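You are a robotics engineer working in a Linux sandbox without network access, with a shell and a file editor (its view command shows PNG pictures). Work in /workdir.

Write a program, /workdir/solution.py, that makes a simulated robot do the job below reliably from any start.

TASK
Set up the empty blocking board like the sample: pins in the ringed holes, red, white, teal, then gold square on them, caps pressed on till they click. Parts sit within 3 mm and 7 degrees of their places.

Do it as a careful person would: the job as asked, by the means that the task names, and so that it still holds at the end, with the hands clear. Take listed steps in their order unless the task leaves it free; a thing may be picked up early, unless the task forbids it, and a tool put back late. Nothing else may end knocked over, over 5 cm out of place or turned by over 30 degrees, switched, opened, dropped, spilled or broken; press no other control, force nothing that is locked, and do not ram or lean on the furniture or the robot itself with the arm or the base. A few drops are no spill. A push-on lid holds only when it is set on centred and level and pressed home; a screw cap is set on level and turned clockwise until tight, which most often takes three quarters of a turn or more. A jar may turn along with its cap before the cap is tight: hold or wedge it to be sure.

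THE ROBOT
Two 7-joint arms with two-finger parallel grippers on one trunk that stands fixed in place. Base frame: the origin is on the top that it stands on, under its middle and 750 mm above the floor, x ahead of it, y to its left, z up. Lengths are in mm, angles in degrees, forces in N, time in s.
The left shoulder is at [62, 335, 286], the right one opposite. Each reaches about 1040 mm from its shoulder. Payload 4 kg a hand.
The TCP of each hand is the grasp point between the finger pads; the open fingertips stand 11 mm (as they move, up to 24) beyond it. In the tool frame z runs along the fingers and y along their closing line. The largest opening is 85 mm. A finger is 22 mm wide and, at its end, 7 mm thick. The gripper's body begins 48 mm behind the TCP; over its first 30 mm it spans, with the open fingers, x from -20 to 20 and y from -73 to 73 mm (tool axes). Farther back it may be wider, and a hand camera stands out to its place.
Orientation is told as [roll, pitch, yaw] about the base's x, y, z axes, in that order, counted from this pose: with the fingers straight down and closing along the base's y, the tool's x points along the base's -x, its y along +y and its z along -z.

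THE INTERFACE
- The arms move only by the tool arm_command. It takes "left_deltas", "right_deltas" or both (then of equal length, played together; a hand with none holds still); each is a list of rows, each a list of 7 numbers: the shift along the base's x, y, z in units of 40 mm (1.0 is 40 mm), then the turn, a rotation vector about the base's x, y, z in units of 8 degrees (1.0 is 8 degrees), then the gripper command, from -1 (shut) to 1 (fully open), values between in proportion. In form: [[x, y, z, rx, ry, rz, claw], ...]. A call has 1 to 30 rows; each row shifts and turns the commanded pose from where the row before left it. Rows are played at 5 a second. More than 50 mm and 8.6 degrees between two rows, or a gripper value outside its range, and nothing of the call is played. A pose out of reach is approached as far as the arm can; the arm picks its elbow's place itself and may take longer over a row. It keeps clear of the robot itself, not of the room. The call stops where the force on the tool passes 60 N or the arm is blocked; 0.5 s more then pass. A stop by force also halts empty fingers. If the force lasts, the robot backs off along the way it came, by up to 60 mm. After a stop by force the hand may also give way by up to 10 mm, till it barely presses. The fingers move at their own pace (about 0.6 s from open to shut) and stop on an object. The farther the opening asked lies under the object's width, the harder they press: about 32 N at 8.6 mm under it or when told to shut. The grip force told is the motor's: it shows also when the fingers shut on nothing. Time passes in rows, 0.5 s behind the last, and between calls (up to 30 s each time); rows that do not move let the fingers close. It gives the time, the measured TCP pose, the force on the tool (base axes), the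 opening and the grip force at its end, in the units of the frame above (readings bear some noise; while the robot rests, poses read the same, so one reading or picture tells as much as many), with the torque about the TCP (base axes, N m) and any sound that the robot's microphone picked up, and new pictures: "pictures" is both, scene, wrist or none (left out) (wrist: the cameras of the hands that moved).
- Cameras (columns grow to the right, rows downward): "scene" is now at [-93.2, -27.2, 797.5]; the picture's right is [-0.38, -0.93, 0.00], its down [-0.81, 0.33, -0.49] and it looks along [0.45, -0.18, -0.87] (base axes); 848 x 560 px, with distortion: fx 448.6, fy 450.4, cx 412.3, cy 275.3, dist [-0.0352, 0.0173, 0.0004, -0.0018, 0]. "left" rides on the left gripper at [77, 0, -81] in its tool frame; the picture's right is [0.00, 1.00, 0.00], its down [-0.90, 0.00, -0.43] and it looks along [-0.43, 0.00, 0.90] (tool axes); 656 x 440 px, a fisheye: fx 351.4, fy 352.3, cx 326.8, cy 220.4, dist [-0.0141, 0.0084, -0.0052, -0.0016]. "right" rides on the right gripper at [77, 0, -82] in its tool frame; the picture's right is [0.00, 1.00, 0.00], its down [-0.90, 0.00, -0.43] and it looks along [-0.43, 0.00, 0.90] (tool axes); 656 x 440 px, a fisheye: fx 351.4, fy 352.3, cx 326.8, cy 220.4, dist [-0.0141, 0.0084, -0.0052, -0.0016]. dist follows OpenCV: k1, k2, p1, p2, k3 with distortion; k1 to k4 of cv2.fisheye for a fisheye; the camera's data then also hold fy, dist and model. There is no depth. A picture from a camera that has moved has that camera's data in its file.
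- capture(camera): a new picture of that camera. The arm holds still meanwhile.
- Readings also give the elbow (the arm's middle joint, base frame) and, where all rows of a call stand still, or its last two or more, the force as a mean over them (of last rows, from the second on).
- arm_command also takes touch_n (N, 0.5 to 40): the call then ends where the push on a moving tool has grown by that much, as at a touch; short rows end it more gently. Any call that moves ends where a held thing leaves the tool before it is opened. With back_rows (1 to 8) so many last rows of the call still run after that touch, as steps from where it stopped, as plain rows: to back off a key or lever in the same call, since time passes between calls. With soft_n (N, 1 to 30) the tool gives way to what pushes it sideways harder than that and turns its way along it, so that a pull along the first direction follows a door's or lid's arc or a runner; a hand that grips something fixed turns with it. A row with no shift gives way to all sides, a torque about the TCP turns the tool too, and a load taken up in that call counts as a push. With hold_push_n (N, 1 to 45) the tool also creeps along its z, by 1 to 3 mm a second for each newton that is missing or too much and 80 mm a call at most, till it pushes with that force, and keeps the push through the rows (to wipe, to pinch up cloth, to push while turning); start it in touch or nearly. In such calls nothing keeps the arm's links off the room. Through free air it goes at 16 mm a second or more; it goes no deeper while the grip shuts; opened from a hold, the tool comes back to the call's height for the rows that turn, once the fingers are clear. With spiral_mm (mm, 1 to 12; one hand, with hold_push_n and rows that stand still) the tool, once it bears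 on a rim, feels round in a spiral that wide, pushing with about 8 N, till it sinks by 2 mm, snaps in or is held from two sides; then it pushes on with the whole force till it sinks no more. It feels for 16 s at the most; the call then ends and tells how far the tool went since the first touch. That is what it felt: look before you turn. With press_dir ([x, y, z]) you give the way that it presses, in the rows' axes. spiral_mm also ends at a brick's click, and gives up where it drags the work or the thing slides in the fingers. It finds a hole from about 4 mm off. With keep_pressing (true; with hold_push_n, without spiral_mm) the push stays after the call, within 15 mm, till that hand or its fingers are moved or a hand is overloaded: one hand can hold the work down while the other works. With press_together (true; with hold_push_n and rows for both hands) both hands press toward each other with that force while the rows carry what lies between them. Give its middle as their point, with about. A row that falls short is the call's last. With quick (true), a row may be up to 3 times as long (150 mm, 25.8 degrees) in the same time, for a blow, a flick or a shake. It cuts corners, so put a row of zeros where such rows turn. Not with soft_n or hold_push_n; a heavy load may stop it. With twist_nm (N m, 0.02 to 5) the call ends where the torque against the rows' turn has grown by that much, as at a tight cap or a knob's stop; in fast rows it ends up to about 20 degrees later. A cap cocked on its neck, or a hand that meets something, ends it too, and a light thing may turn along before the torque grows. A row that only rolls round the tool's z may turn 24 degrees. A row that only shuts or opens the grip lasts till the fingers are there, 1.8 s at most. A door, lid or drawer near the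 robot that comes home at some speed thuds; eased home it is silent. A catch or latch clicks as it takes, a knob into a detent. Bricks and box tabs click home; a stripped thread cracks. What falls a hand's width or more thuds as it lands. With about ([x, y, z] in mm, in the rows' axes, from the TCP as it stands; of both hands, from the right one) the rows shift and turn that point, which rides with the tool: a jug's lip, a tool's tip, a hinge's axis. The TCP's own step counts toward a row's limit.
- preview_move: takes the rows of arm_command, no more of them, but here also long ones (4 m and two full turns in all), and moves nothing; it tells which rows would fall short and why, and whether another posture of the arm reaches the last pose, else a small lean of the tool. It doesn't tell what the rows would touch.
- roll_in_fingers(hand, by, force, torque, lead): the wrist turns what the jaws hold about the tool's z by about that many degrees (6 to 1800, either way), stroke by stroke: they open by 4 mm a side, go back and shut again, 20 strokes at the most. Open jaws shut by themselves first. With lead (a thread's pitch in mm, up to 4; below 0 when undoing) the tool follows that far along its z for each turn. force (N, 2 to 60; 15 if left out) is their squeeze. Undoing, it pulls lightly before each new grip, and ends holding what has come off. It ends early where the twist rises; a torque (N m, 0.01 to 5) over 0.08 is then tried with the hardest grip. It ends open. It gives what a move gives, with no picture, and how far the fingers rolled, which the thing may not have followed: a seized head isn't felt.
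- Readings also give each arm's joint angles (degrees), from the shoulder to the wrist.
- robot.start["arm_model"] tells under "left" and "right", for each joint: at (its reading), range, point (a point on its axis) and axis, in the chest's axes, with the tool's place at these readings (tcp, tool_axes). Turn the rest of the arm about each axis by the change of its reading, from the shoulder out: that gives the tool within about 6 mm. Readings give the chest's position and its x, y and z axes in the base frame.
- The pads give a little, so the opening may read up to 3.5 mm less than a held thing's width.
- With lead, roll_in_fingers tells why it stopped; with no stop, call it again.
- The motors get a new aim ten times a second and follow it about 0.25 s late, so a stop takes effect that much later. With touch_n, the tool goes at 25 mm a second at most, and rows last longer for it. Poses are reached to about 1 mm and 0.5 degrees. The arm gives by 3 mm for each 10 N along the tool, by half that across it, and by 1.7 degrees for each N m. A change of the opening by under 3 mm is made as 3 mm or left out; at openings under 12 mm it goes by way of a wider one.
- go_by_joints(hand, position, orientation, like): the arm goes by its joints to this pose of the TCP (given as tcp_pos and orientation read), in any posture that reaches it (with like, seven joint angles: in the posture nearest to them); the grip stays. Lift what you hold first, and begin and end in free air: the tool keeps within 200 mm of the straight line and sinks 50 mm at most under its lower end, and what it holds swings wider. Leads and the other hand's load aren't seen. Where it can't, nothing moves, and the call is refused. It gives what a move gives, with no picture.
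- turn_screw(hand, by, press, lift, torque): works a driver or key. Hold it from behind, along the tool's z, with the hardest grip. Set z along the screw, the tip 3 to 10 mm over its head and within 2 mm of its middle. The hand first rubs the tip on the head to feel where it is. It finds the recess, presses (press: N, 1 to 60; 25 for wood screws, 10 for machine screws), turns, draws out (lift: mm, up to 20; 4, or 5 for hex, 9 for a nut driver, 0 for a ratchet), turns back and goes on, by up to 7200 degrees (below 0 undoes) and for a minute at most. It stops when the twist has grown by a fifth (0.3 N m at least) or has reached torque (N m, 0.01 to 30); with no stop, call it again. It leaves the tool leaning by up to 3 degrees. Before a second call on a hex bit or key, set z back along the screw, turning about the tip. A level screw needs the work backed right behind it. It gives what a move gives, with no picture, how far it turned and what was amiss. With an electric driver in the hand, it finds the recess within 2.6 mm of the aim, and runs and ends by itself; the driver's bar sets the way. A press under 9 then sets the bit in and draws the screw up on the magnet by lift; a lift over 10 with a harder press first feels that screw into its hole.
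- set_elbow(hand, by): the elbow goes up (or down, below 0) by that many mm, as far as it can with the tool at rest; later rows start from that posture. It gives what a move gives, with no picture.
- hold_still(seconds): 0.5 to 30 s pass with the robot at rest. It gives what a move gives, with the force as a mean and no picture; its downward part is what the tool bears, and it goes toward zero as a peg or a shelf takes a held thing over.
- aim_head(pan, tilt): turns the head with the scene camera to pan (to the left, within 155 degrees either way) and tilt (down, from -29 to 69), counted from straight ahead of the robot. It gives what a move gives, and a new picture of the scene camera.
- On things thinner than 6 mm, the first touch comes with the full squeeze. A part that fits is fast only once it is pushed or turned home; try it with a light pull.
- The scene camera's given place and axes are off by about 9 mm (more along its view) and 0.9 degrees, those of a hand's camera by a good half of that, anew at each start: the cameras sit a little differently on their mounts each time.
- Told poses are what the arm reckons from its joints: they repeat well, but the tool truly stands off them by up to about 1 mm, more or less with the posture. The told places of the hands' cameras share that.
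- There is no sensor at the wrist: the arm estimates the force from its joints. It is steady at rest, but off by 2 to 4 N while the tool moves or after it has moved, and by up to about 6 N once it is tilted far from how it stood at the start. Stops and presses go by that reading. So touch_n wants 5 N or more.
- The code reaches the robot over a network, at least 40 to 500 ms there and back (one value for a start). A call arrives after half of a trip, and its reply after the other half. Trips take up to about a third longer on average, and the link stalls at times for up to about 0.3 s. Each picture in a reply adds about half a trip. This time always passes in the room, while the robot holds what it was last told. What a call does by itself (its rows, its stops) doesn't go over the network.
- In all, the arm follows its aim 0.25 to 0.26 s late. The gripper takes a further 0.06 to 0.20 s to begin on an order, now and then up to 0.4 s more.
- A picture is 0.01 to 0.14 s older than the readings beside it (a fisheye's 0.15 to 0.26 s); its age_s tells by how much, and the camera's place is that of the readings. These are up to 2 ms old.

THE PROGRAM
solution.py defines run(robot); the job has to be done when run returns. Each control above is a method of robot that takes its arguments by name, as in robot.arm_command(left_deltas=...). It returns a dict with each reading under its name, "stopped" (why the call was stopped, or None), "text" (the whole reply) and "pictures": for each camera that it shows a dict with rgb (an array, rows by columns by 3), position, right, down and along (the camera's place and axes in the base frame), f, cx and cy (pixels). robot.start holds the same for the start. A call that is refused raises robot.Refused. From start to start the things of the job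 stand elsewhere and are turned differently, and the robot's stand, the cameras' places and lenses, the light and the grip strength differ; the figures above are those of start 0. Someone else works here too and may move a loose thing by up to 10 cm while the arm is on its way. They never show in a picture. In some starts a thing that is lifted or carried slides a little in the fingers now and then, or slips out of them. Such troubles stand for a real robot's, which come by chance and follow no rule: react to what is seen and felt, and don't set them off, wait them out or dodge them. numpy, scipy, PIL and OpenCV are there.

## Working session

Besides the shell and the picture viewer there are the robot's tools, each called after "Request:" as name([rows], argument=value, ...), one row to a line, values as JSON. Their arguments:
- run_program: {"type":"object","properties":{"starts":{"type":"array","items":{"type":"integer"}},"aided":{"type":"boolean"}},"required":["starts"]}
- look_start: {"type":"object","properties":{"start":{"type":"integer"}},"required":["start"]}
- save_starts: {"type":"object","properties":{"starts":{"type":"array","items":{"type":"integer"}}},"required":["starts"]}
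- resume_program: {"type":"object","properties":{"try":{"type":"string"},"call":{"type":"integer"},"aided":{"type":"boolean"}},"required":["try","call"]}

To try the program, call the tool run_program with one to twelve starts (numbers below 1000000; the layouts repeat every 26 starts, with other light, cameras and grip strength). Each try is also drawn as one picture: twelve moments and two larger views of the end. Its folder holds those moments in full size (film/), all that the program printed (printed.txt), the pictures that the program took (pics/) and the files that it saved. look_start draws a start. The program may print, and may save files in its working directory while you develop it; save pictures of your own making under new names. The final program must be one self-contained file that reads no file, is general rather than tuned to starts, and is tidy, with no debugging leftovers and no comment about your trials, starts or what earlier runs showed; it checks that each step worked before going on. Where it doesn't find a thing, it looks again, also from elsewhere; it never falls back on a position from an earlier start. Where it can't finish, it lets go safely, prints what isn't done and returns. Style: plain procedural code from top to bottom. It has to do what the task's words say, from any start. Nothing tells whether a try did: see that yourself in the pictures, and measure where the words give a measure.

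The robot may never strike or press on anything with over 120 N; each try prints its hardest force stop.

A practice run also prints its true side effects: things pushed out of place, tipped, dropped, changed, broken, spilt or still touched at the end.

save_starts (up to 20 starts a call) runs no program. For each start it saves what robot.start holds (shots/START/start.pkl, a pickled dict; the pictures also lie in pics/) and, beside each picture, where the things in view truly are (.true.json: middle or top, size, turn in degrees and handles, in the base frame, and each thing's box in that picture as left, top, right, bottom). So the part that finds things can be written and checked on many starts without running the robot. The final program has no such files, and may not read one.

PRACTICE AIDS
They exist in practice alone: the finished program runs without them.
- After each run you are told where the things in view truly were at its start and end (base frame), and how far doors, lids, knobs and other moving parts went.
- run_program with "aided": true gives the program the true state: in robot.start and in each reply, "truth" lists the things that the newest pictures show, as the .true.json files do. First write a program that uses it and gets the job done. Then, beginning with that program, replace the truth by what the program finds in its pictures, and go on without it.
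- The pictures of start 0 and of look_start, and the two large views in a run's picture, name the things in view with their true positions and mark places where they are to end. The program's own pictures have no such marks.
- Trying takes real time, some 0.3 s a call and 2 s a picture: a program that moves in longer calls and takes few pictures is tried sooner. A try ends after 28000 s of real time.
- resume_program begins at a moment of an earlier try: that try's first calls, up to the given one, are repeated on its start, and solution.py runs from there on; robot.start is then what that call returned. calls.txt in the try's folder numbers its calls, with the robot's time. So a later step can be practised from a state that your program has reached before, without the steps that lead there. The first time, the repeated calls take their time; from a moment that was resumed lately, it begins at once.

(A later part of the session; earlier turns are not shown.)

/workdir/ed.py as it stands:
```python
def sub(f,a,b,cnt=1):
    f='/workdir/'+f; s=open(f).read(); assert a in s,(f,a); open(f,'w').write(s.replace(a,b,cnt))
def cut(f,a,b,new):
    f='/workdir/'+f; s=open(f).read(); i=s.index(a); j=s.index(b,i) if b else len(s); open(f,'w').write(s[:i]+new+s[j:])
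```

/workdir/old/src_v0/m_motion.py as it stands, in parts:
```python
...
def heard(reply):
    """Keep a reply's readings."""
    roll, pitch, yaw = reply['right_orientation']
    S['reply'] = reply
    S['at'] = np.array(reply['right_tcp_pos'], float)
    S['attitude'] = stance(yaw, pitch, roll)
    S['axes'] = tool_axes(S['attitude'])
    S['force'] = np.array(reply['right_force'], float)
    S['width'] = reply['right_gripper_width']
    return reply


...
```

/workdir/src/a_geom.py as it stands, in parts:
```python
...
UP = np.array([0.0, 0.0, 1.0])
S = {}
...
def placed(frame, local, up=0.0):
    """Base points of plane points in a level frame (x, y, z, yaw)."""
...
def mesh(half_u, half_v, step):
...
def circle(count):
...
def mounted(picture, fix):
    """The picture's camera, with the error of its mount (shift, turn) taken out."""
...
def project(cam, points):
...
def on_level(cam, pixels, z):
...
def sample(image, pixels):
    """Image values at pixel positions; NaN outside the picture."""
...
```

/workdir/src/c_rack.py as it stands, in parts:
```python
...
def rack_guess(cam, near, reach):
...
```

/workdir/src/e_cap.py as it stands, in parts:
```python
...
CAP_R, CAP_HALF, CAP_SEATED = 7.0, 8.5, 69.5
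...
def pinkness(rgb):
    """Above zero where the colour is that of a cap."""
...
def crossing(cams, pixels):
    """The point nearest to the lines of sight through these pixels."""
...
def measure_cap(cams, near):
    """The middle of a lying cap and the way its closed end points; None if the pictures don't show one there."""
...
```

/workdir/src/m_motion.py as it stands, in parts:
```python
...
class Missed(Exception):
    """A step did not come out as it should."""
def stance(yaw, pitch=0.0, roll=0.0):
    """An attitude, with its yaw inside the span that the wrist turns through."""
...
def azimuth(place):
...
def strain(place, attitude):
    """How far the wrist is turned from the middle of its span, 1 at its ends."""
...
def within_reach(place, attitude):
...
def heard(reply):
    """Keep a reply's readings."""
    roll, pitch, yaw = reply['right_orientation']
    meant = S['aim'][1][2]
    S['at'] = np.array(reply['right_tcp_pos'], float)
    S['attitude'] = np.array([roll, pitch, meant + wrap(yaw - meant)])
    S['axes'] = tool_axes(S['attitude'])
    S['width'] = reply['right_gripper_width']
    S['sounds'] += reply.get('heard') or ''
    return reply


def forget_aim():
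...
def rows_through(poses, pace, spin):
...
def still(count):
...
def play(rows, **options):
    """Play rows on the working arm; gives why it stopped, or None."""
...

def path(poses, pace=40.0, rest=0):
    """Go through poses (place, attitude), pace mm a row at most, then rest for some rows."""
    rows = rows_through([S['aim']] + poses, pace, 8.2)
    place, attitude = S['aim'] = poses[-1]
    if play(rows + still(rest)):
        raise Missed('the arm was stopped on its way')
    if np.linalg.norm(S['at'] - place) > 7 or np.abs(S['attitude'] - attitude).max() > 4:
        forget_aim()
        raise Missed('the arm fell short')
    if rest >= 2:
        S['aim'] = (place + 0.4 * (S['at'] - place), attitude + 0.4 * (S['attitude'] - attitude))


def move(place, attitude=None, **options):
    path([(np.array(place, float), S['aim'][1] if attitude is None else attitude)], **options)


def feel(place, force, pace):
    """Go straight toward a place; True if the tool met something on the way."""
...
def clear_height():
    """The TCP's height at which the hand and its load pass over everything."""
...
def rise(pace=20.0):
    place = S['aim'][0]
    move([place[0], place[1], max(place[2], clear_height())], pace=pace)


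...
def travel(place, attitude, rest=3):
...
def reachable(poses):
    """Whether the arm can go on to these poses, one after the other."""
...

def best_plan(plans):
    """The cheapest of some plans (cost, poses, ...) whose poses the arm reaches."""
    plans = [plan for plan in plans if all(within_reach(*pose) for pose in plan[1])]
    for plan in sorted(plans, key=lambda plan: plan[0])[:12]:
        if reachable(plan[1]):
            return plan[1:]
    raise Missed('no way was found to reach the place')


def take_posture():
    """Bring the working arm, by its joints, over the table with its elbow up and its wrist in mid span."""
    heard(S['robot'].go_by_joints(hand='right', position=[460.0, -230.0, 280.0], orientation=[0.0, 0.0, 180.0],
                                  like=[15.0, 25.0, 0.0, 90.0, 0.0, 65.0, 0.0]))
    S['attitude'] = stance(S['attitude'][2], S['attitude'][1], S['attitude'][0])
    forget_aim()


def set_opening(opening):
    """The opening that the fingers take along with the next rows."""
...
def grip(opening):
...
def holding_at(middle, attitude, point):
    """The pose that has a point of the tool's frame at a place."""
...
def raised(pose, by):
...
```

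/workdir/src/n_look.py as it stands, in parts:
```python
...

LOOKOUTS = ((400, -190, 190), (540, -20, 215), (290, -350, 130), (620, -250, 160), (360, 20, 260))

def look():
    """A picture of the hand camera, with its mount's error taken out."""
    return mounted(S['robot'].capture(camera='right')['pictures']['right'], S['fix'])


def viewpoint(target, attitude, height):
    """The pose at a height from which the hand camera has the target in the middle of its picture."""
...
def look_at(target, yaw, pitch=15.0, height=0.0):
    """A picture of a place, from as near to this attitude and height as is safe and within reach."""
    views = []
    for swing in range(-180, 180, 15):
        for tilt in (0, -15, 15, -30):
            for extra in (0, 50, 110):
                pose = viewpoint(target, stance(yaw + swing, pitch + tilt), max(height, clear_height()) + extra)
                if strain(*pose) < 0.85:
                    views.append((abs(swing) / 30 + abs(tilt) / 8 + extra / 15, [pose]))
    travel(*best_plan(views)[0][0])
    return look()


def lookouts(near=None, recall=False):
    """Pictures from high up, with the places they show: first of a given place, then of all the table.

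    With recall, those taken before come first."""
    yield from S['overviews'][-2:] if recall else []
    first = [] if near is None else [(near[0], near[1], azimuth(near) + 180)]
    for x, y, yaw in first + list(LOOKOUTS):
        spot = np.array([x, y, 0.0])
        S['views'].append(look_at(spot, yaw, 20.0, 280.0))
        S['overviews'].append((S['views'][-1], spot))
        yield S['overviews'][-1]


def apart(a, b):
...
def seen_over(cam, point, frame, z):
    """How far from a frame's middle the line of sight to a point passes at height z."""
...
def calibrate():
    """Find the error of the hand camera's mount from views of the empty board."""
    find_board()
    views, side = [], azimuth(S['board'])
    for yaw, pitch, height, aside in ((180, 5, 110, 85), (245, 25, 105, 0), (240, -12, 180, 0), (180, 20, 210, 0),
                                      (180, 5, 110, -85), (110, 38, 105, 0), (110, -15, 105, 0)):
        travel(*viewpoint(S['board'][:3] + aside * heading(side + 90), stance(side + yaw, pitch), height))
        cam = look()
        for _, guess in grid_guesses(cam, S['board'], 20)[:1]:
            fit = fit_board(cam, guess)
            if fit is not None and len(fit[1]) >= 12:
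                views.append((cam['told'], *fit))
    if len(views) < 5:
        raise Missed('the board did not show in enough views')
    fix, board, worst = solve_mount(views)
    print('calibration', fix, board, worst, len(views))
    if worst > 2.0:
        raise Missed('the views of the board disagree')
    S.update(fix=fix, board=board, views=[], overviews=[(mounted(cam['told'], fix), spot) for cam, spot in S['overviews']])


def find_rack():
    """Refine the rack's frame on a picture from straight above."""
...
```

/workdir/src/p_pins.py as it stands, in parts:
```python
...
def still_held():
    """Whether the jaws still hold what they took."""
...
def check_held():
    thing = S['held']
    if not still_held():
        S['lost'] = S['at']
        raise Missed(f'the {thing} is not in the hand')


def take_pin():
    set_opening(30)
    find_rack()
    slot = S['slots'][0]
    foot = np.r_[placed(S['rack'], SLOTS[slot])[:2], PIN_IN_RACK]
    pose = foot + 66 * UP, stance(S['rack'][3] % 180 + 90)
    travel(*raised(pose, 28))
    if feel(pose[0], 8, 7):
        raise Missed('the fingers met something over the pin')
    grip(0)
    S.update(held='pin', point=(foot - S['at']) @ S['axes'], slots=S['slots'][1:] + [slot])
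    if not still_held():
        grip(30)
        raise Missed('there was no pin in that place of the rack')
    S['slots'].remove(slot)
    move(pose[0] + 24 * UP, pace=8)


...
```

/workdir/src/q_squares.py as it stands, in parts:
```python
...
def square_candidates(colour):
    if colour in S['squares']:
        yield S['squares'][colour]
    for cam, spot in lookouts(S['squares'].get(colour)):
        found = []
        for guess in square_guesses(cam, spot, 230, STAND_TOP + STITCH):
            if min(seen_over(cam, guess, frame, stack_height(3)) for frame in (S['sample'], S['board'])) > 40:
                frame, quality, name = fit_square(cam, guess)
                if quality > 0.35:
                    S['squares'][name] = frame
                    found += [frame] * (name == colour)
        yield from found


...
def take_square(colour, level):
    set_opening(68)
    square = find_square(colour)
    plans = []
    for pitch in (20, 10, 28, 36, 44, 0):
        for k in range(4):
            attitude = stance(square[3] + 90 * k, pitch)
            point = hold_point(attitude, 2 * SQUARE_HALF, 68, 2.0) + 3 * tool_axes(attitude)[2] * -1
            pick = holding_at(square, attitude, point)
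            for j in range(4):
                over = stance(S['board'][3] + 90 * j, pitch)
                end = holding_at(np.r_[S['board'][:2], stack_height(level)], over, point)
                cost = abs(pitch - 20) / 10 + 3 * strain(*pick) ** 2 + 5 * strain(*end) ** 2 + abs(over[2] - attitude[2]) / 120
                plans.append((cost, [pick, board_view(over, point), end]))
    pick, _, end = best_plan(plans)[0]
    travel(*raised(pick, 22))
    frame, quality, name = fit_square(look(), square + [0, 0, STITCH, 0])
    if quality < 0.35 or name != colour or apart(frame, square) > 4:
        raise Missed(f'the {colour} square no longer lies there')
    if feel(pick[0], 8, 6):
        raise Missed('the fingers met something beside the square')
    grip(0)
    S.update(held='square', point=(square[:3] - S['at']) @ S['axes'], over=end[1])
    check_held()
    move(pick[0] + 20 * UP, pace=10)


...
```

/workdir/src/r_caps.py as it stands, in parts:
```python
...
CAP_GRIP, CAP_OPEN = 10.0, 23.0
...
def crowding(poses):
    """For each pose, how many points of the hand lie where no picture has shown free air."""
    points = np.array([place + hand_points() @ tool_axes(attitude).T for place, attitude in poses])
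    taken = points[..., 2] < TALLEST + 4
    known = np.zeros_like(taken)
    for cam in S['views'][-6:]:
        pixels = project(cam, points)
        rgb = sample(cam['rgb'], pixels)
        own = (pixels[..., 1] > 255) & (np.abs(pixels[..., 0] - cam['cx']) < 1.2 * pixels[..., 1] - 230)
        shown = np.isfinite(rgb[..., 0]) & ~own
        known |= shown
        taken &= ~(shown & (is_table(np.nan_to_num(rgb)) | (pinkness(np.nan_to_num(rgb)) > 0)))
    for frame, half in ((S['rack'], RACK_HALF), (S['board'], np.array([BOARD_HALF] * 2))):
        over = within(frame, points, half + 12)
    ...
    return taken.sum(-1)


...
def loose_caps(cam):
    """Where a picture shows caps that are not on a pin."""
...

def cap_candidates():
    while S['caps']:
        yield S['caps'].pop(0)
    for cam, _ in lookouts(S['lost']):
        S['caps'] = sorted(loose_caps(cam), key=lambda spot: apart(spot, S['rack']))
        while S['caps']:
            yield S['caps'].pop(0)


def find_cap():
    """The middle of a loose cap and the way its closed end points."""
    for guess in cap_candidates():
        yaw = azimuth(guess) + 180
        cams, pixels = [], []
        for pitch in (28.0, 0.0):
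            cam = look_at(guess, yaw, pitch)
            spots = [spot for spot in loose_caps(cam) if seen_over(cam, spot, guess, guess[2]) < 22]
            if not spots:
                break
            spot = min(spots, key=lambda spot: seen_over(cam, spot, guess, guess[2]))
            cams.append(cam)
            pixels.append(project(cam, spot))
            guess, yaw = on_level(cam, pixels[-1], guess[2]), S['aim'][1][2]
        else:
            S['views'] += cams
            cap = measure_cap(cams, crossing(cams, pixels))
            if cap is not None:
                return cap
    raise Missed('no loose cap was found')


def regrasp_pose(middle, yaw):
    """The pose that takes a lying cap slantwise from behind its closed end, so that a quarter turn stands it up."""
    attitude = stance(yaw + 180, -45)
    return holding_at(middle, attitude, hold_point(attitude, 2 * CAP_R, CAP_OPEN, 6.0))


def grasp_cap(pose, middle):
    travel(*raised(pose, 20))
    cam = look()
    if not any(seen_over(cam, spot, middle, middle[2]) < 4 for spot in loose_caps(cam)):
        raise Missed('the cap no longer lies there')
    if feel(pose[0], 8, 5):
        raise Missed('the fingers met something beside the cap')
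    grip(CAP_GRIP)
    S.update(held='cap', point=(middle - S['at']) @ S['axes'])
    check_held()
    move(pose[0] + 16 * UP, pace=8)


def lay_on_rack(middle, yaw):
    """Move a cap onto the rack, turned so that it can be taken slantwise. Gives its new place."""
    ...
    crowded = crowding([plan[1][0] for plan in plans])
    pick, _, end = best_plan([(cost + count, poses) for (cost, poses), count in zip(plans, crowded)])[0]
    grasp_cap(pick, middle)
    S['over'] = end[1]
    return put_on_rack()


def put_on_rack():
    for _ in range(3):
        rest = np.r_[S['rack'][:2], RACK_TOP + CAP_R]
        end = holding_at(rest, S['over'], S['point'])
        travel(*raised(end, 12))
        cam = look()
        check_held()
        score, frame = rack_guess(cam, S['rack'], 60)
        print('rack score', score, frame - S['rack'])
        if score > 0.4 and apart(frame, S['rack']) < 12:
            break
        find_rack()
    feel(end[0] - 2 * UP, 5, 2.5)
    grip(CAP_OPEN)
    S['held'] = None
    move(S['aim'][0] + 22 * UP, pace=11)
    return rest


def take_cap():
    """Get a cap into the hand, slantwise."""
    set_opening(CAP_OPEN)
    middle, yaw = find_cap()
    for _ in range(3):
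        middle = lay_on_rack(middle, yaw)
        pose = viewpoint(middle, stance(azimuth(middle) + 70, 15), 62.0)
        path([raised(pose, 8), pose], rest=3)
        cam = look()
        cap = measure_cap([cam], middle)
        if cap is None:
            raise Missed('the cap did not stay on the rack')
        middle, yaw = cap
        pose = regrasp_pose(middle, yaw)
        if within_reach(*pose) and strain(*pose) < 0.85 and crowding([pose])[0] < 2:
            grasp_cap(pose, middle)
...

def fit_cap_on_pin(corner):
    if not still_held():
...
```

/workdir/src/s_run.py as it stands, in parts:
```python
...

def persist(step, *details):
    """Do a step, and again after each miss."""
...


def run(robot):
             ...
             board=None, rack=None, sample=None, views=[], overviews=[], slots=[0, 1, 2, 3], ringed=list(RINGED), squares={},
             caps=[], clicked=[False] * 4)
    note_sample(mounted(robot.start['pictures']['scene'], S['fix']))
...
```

View /tmp/a.png

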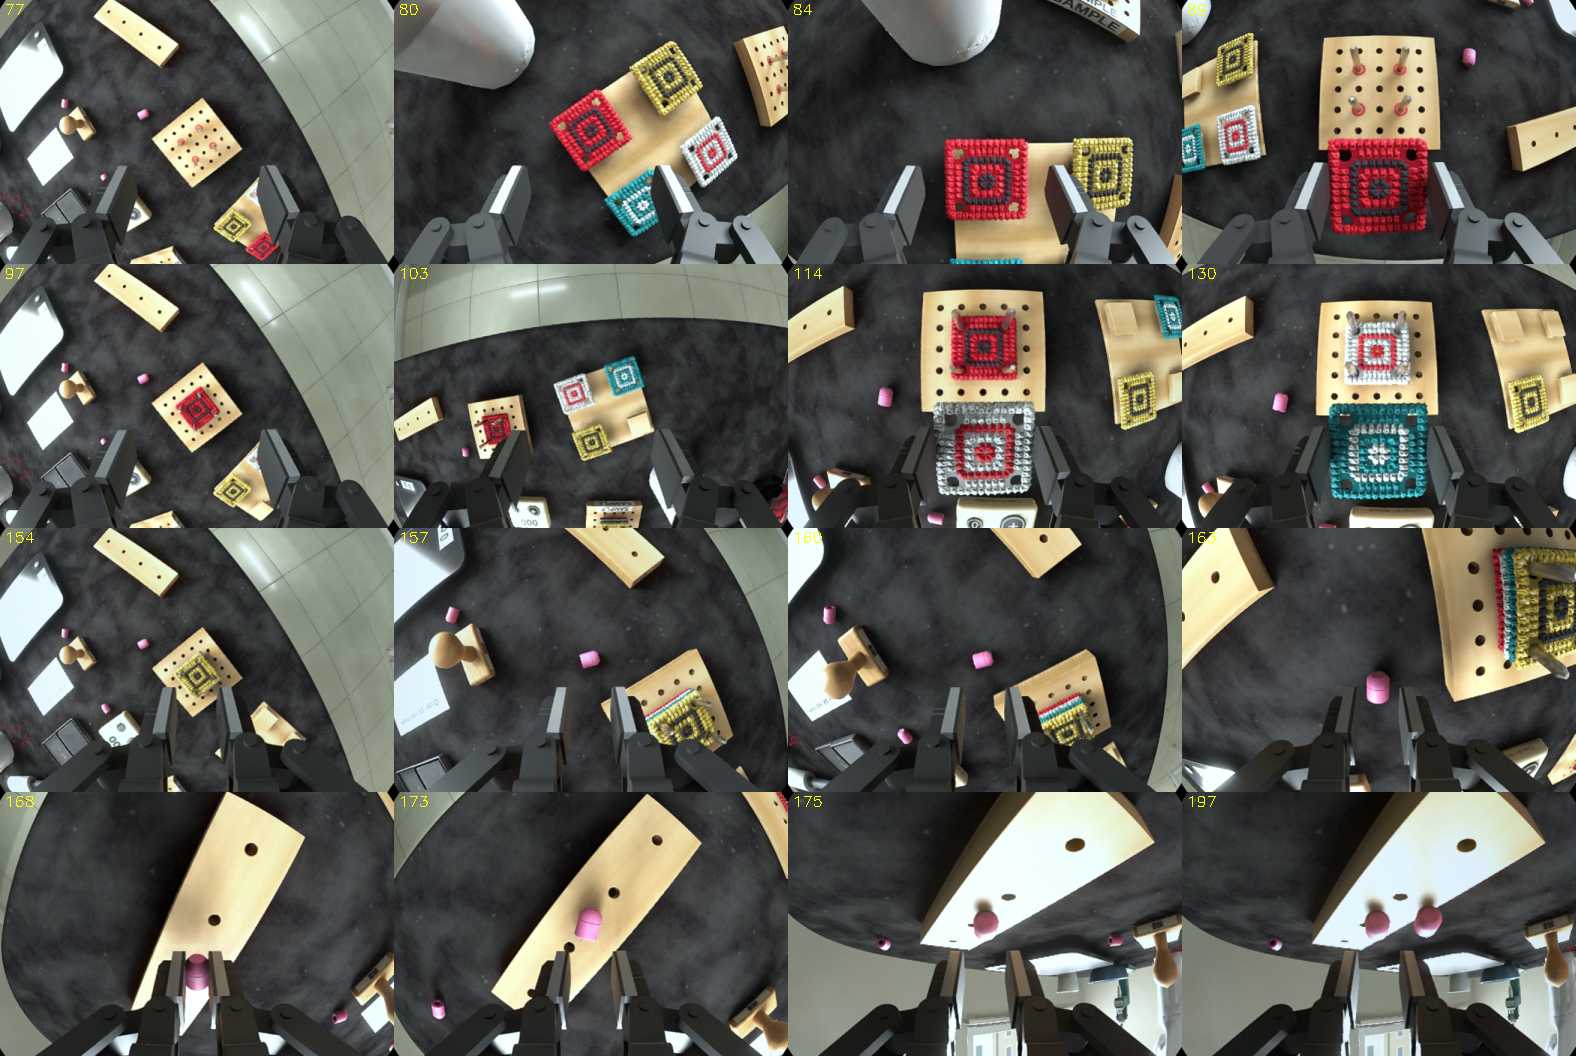

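```bash
cd /workdir && python3 - <<'EOF'
from ed import *
cut('src/m_motion.py','def path(','def move(','''def arrived(place, attitude):
    return np.linalg.norm(S['at'] - place) < 6 and np.abs(S['attitude'] - attitude).max() < 3


def path(poses, pace=40.0, rest=0):
    """Go through poses (place, attitude), pace mm a row at most, then rest for some rows."""
    place, attitude = poses[-1]
    for stops in (poses, poses[-1:]):
        if play(rows_through([S['aim']] + stops, pace, 8.2) + still(rest)):
            raise Missed('the arm was stopped on its way')
        if arrived(place, attitude):
            settled = 0.4 * (rest >= 2)
            S['aim'] = (place + settled * (S['at'] - place), attitude + settled * (S['attitude'] - attitude))
            return
        forget_aim()
        if np.linalg.norm(S['at'] - place) > 30 or np.linalg.norm(S['force']) > 9:
            break
    raise Missed('the arm fell short')


''')
sub('src/m_motion.py',"    S['width'] = reply","    S['force'] = np.array(reply['right_force'], float)\n    S['width'] = reply")
cut('src/m_motion.py','def best_plan','def take_posture','''def alike(a, b):
    return np.linalg.norm(a[0] - b[0]) < 8 and np.abs(a[1] - b[1]).max() < 7


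def best_plan(plans):
    """The poses of the cheapest of some plans (cost, poses) that the arm can follow and that has not failed before."""
    plans = sorted(plans, key=lambda plan: plan[0] + 4 * sum(alike(plan[1][0], pose) for pose in S['failed']))
    usable = (poses for _, poses in plans if all(within_reach(*pose) for pose in poses))
    for _, poses in zip(range(14), usable):
        if reachable(poses):
            return poses
    raise Missed('no way was found to reach the place')


def close_in(pose, what):
    """Lower the open fingers round a thing."""
    if feel(pose[0], 8, 6) and S['at'][2] > pose[0][2] + 2:
        S['failed'].append(pose)
        raise Missed(f'the fingers met something beside the {what}')


''')
sub('src/n_look.py','travel(*best_plan(views)[0][0])','travel(*best_plan(views)[0])')
sub('src/q_squares.py','best_plan(plans)[0]','best_plan(plans)')
sub('src/q_squares.py','''    if feel(pick[0], 8, 6):
        raise Missed('the fingers met something beside the square')
''','''    close_in(pick, 'square')
''')
sub('src/q_squares.py',"lookouts(S['squares'].get(colour))","lookouts(S['squares'].get(colour), colour not in S['squares'])")
sub('src/p_pins.py','''    if feel(pose[0], 8, 7):
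        raise Missed('the fingers met something over the pin')
''','''    close_in(pose, 'pin')
''')
sub('src/n_look.py',"((400, -190, 190), (540, -20, 215), (290, -350, 130), (620, -250, 160), (360, 20, 260))","((440, -190, 120), (510, 0, 240), (290, -350, 130), (620, -220, 160), (300, -60, 200))")
sub('src/n_look.py',"    return mounted(S['robot'].capture(camera='right')['pictures']['right'], S['fix'])","    return mounted(dict(S['robot'].capture(camera='right')['pictures']['right'], opening=S['width']), S['fix'])")
sub('src/n_look.py','''        S['views'].append(look_at(spot, yaw, 20.0, 280.0))
        S['overviews'].append((S['views'][-1], spot))''','''        S['overviews'].append((look_at(spot, yaw, 20.0, 280.0), spot))''')
sub('src/n_look.py',"board=board, views=[], ","board=board, ")
sub('src/m_motion.py',"orientation=[0.0, 0.0, 180.0]","orientation=[0.0, 0.0, 150.0]")
sub('src/m_motion.py',"like=[15.0, 25.0, 0.0, 90.0, 0.0, 65.0, 0.0]","like=[15.0, 25.0, 0.0, 90.0, 0.0, 65.0, -45.0]")
sub('src/r_caps.py',"for cam in S['views'][-6:]:","for cam in [cam for cam, _ in S['overviews'][-3:]] + S['views'][-3:]:")
sub('src/r_caps.py',"< 1.2 * pixels[..., 1] - 230)","< 1.2 * pixels[..., 1] + 2 * cam['opening'] - 260)")
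cut('src/r_caps.py','def cap_candidates','def regrasp_pose','''def cap_candidates():
    yield from list(S['caps'])
    for cam, _ in lookouts(S['lost']):
        S['caps'] = sorted(loose_caps(cam), key=lambda spot: apart(spot, S['rack']))
        yield from list(S['caps'])


def forget_cap(spot):
    S['caps'] = [other for other in S['caps'] if apart(other, spot) > 12]


def find_cap():
    """The middle of a loose cap and the way its closed end points."""
    for guess in cap_candidates():
        forget_cap(guess)
        yaw = azimuth(guess) + 180 + np.clip(S['aim'][1][2] - azimuth(guess) - 180, -70, 70)
        cams, pixels = [], []
        for pitch in (28.0, 0.0):
            cam = look_at(guess, yaw, pitch)
            spots = [spot for spot in loose_caps(cam) if seen_over(cam, spot, guess, guess[2]) < 25]
            if not spots:
                break
            spot = min(spots, key=lambda spot: seen_over(cam, spot, guess, guess[2]))
            cams.append(cam)
            pixels.append(project(cam, spot))
            guess, yaw = on_level(cam, pixels[-1], guess[2]), S['aim'][1][2]
        else:
            S['views'] += cams
            cap = measure_cap(cams, crossing(cams, pixels))
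            if cap is not None:
                S['caps'].insert(0, cap[0])
                return cap
    raise Missed('no loose cap was found')


def pink_at(cam, middle):
    """Whether a picture shows a cap's colour round a point."""
    patch = sample(cam['rgb'], project(cam, middle) + mesh(4, 4, 1) * cam['f'] / np.linalg.norm(middle - cam['eye']))
    return (pinkness(np.nan_to_num(patch)) > 0).mean() > 0.4


''')
cut('src/r_caps.py','def grasp_cap','def lay_on_rack','''def grasp_cap(pose, middle):
    travel(*raised(pose, 20))
    if not pink_at(look(), middle):
        raise Missed('the cap no longer lies there')
    close_in(pose, 'cap')
    grip(CAP_GRIP)
    S.update(held='cap', point=(middle - S['at']) @ S['axes'], slantwise=pose[1][1] < -40)
    check_held()
    forget_cap(middle)
    move(pose[0] + 16 * UP, pace=8)


''')
cut('src/r_caps.py','    pick, _, end = best_plan','def fit_cap_on_pin','''    pick, _, end = best_plan([(cost + count, poses) for (cost, poses), count in zip(plans, crowded)])
    S['over'] = end[1]
    grasp_cap(pick, middle)
    return put_on_rack()


def put_on_rack():
    """Lay the held cap on a free part of the rack. Gives its place."""
    for _ in range(3):
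        rests = placed(S['rack'], [(0, 0), (-45, 0), (45, 0)], CAP_R)
        travel(*raised(holding_at(rests[0], S['over'], S['point']), 70))
        cam = look()
        check_held()
        score, frame = rack_guess(cam, S['rack'], 60)
        print('rack score', score, frame - S['rack'])
        free = [rest for rest in rests if all(seen_over(cam, spot, rest, rest[2]) > 26 for spot in loose_caps(cam))]
        if score > 0.4 and apart(frame, S['rack']) < 10 and free:
            end = holding_at(free[0], S['over'], S['point'])
            path([raised(end, 30), raised(end, 8)], pace=25)
            feel(end[0] - 2 * UP, 5, 2.5)
            grip(CAP_OPEN)
            S['held'] = None
            S['caps'].insert(0, free[0])
            move(S['aim'][0] + 22 * UP, pace=11)
            return free[0]
        find_rack()
    raise Missed('there is no place on the rack for the cap')


def take_cap():
    """Get a cap into the hand, slantwise."""
    if S['held']:
        middle = put_on_rack()
    else:
        set_opening(CAP_OPEN)
        middle = lay_on_rack(*find_cap())
    for _ in range(3):
        pose = viewpoint(middle, stance(azimuth(middle) + 70, 15), 62.0)
        path([raised(pose, 8), pose], rest=3)
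        cam = look()
        S['views'].append(cam)
        cap = measure_cap([cam], middle)
        if cap is None:
            raise Missed('the cap did not stay on the rack')
        pose = regrasp_pose(*cap)
        if within_reach(*pose) and strain(*pose) < 0.85 and crowding([pose])[0] < 2:
            grasp_cap(pose, cap[0])
            return
        middle = lay_on_rack(*cap)
    raise Missed('the cap does not lie the right way')


''')
sub('src/r_caps.py','''    if not still_held():
        take_cap()''','''    if not (still_held() and S['slantwise']):
        take_cap()''')
sub('src/r_caps.py',"""        free = [rest for rest in rests if all(seen_over(cam, spot, rest, rest[2]) > 26 for spot in loose_caps(cam))]""",
"""        free = [rest for rest in rests if not any(pink_at(cam, rest + way * 8) for way in np.c_[circle(4), np.zeros(4)])]""")
sub('src/s_run.py','caps=[], ','caps=[], failed=[], ')
sub('src/s_run.py','''            rise()
''','''            get_clear()
''')
sub('src/s_run.py','def persist','''def get_clear():
    """Lift the hand over everything, whatever state it is in."""
    for _ in range(3):
        try:
            return rise()
        except Missed:
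            forget_aim()
    take_posture()


def persist''')
sub('src/m_motion.py','''    move([place[0], place[1], max(place[2], clear_height())], pace=pace)''','''    if place[2] < clear_height():
        move([place[0], place[1], clear_height()], pace=pace)''')
EOF
./mk.sh full.py && python3 -c "import solution"
```

```text
(no output)
```

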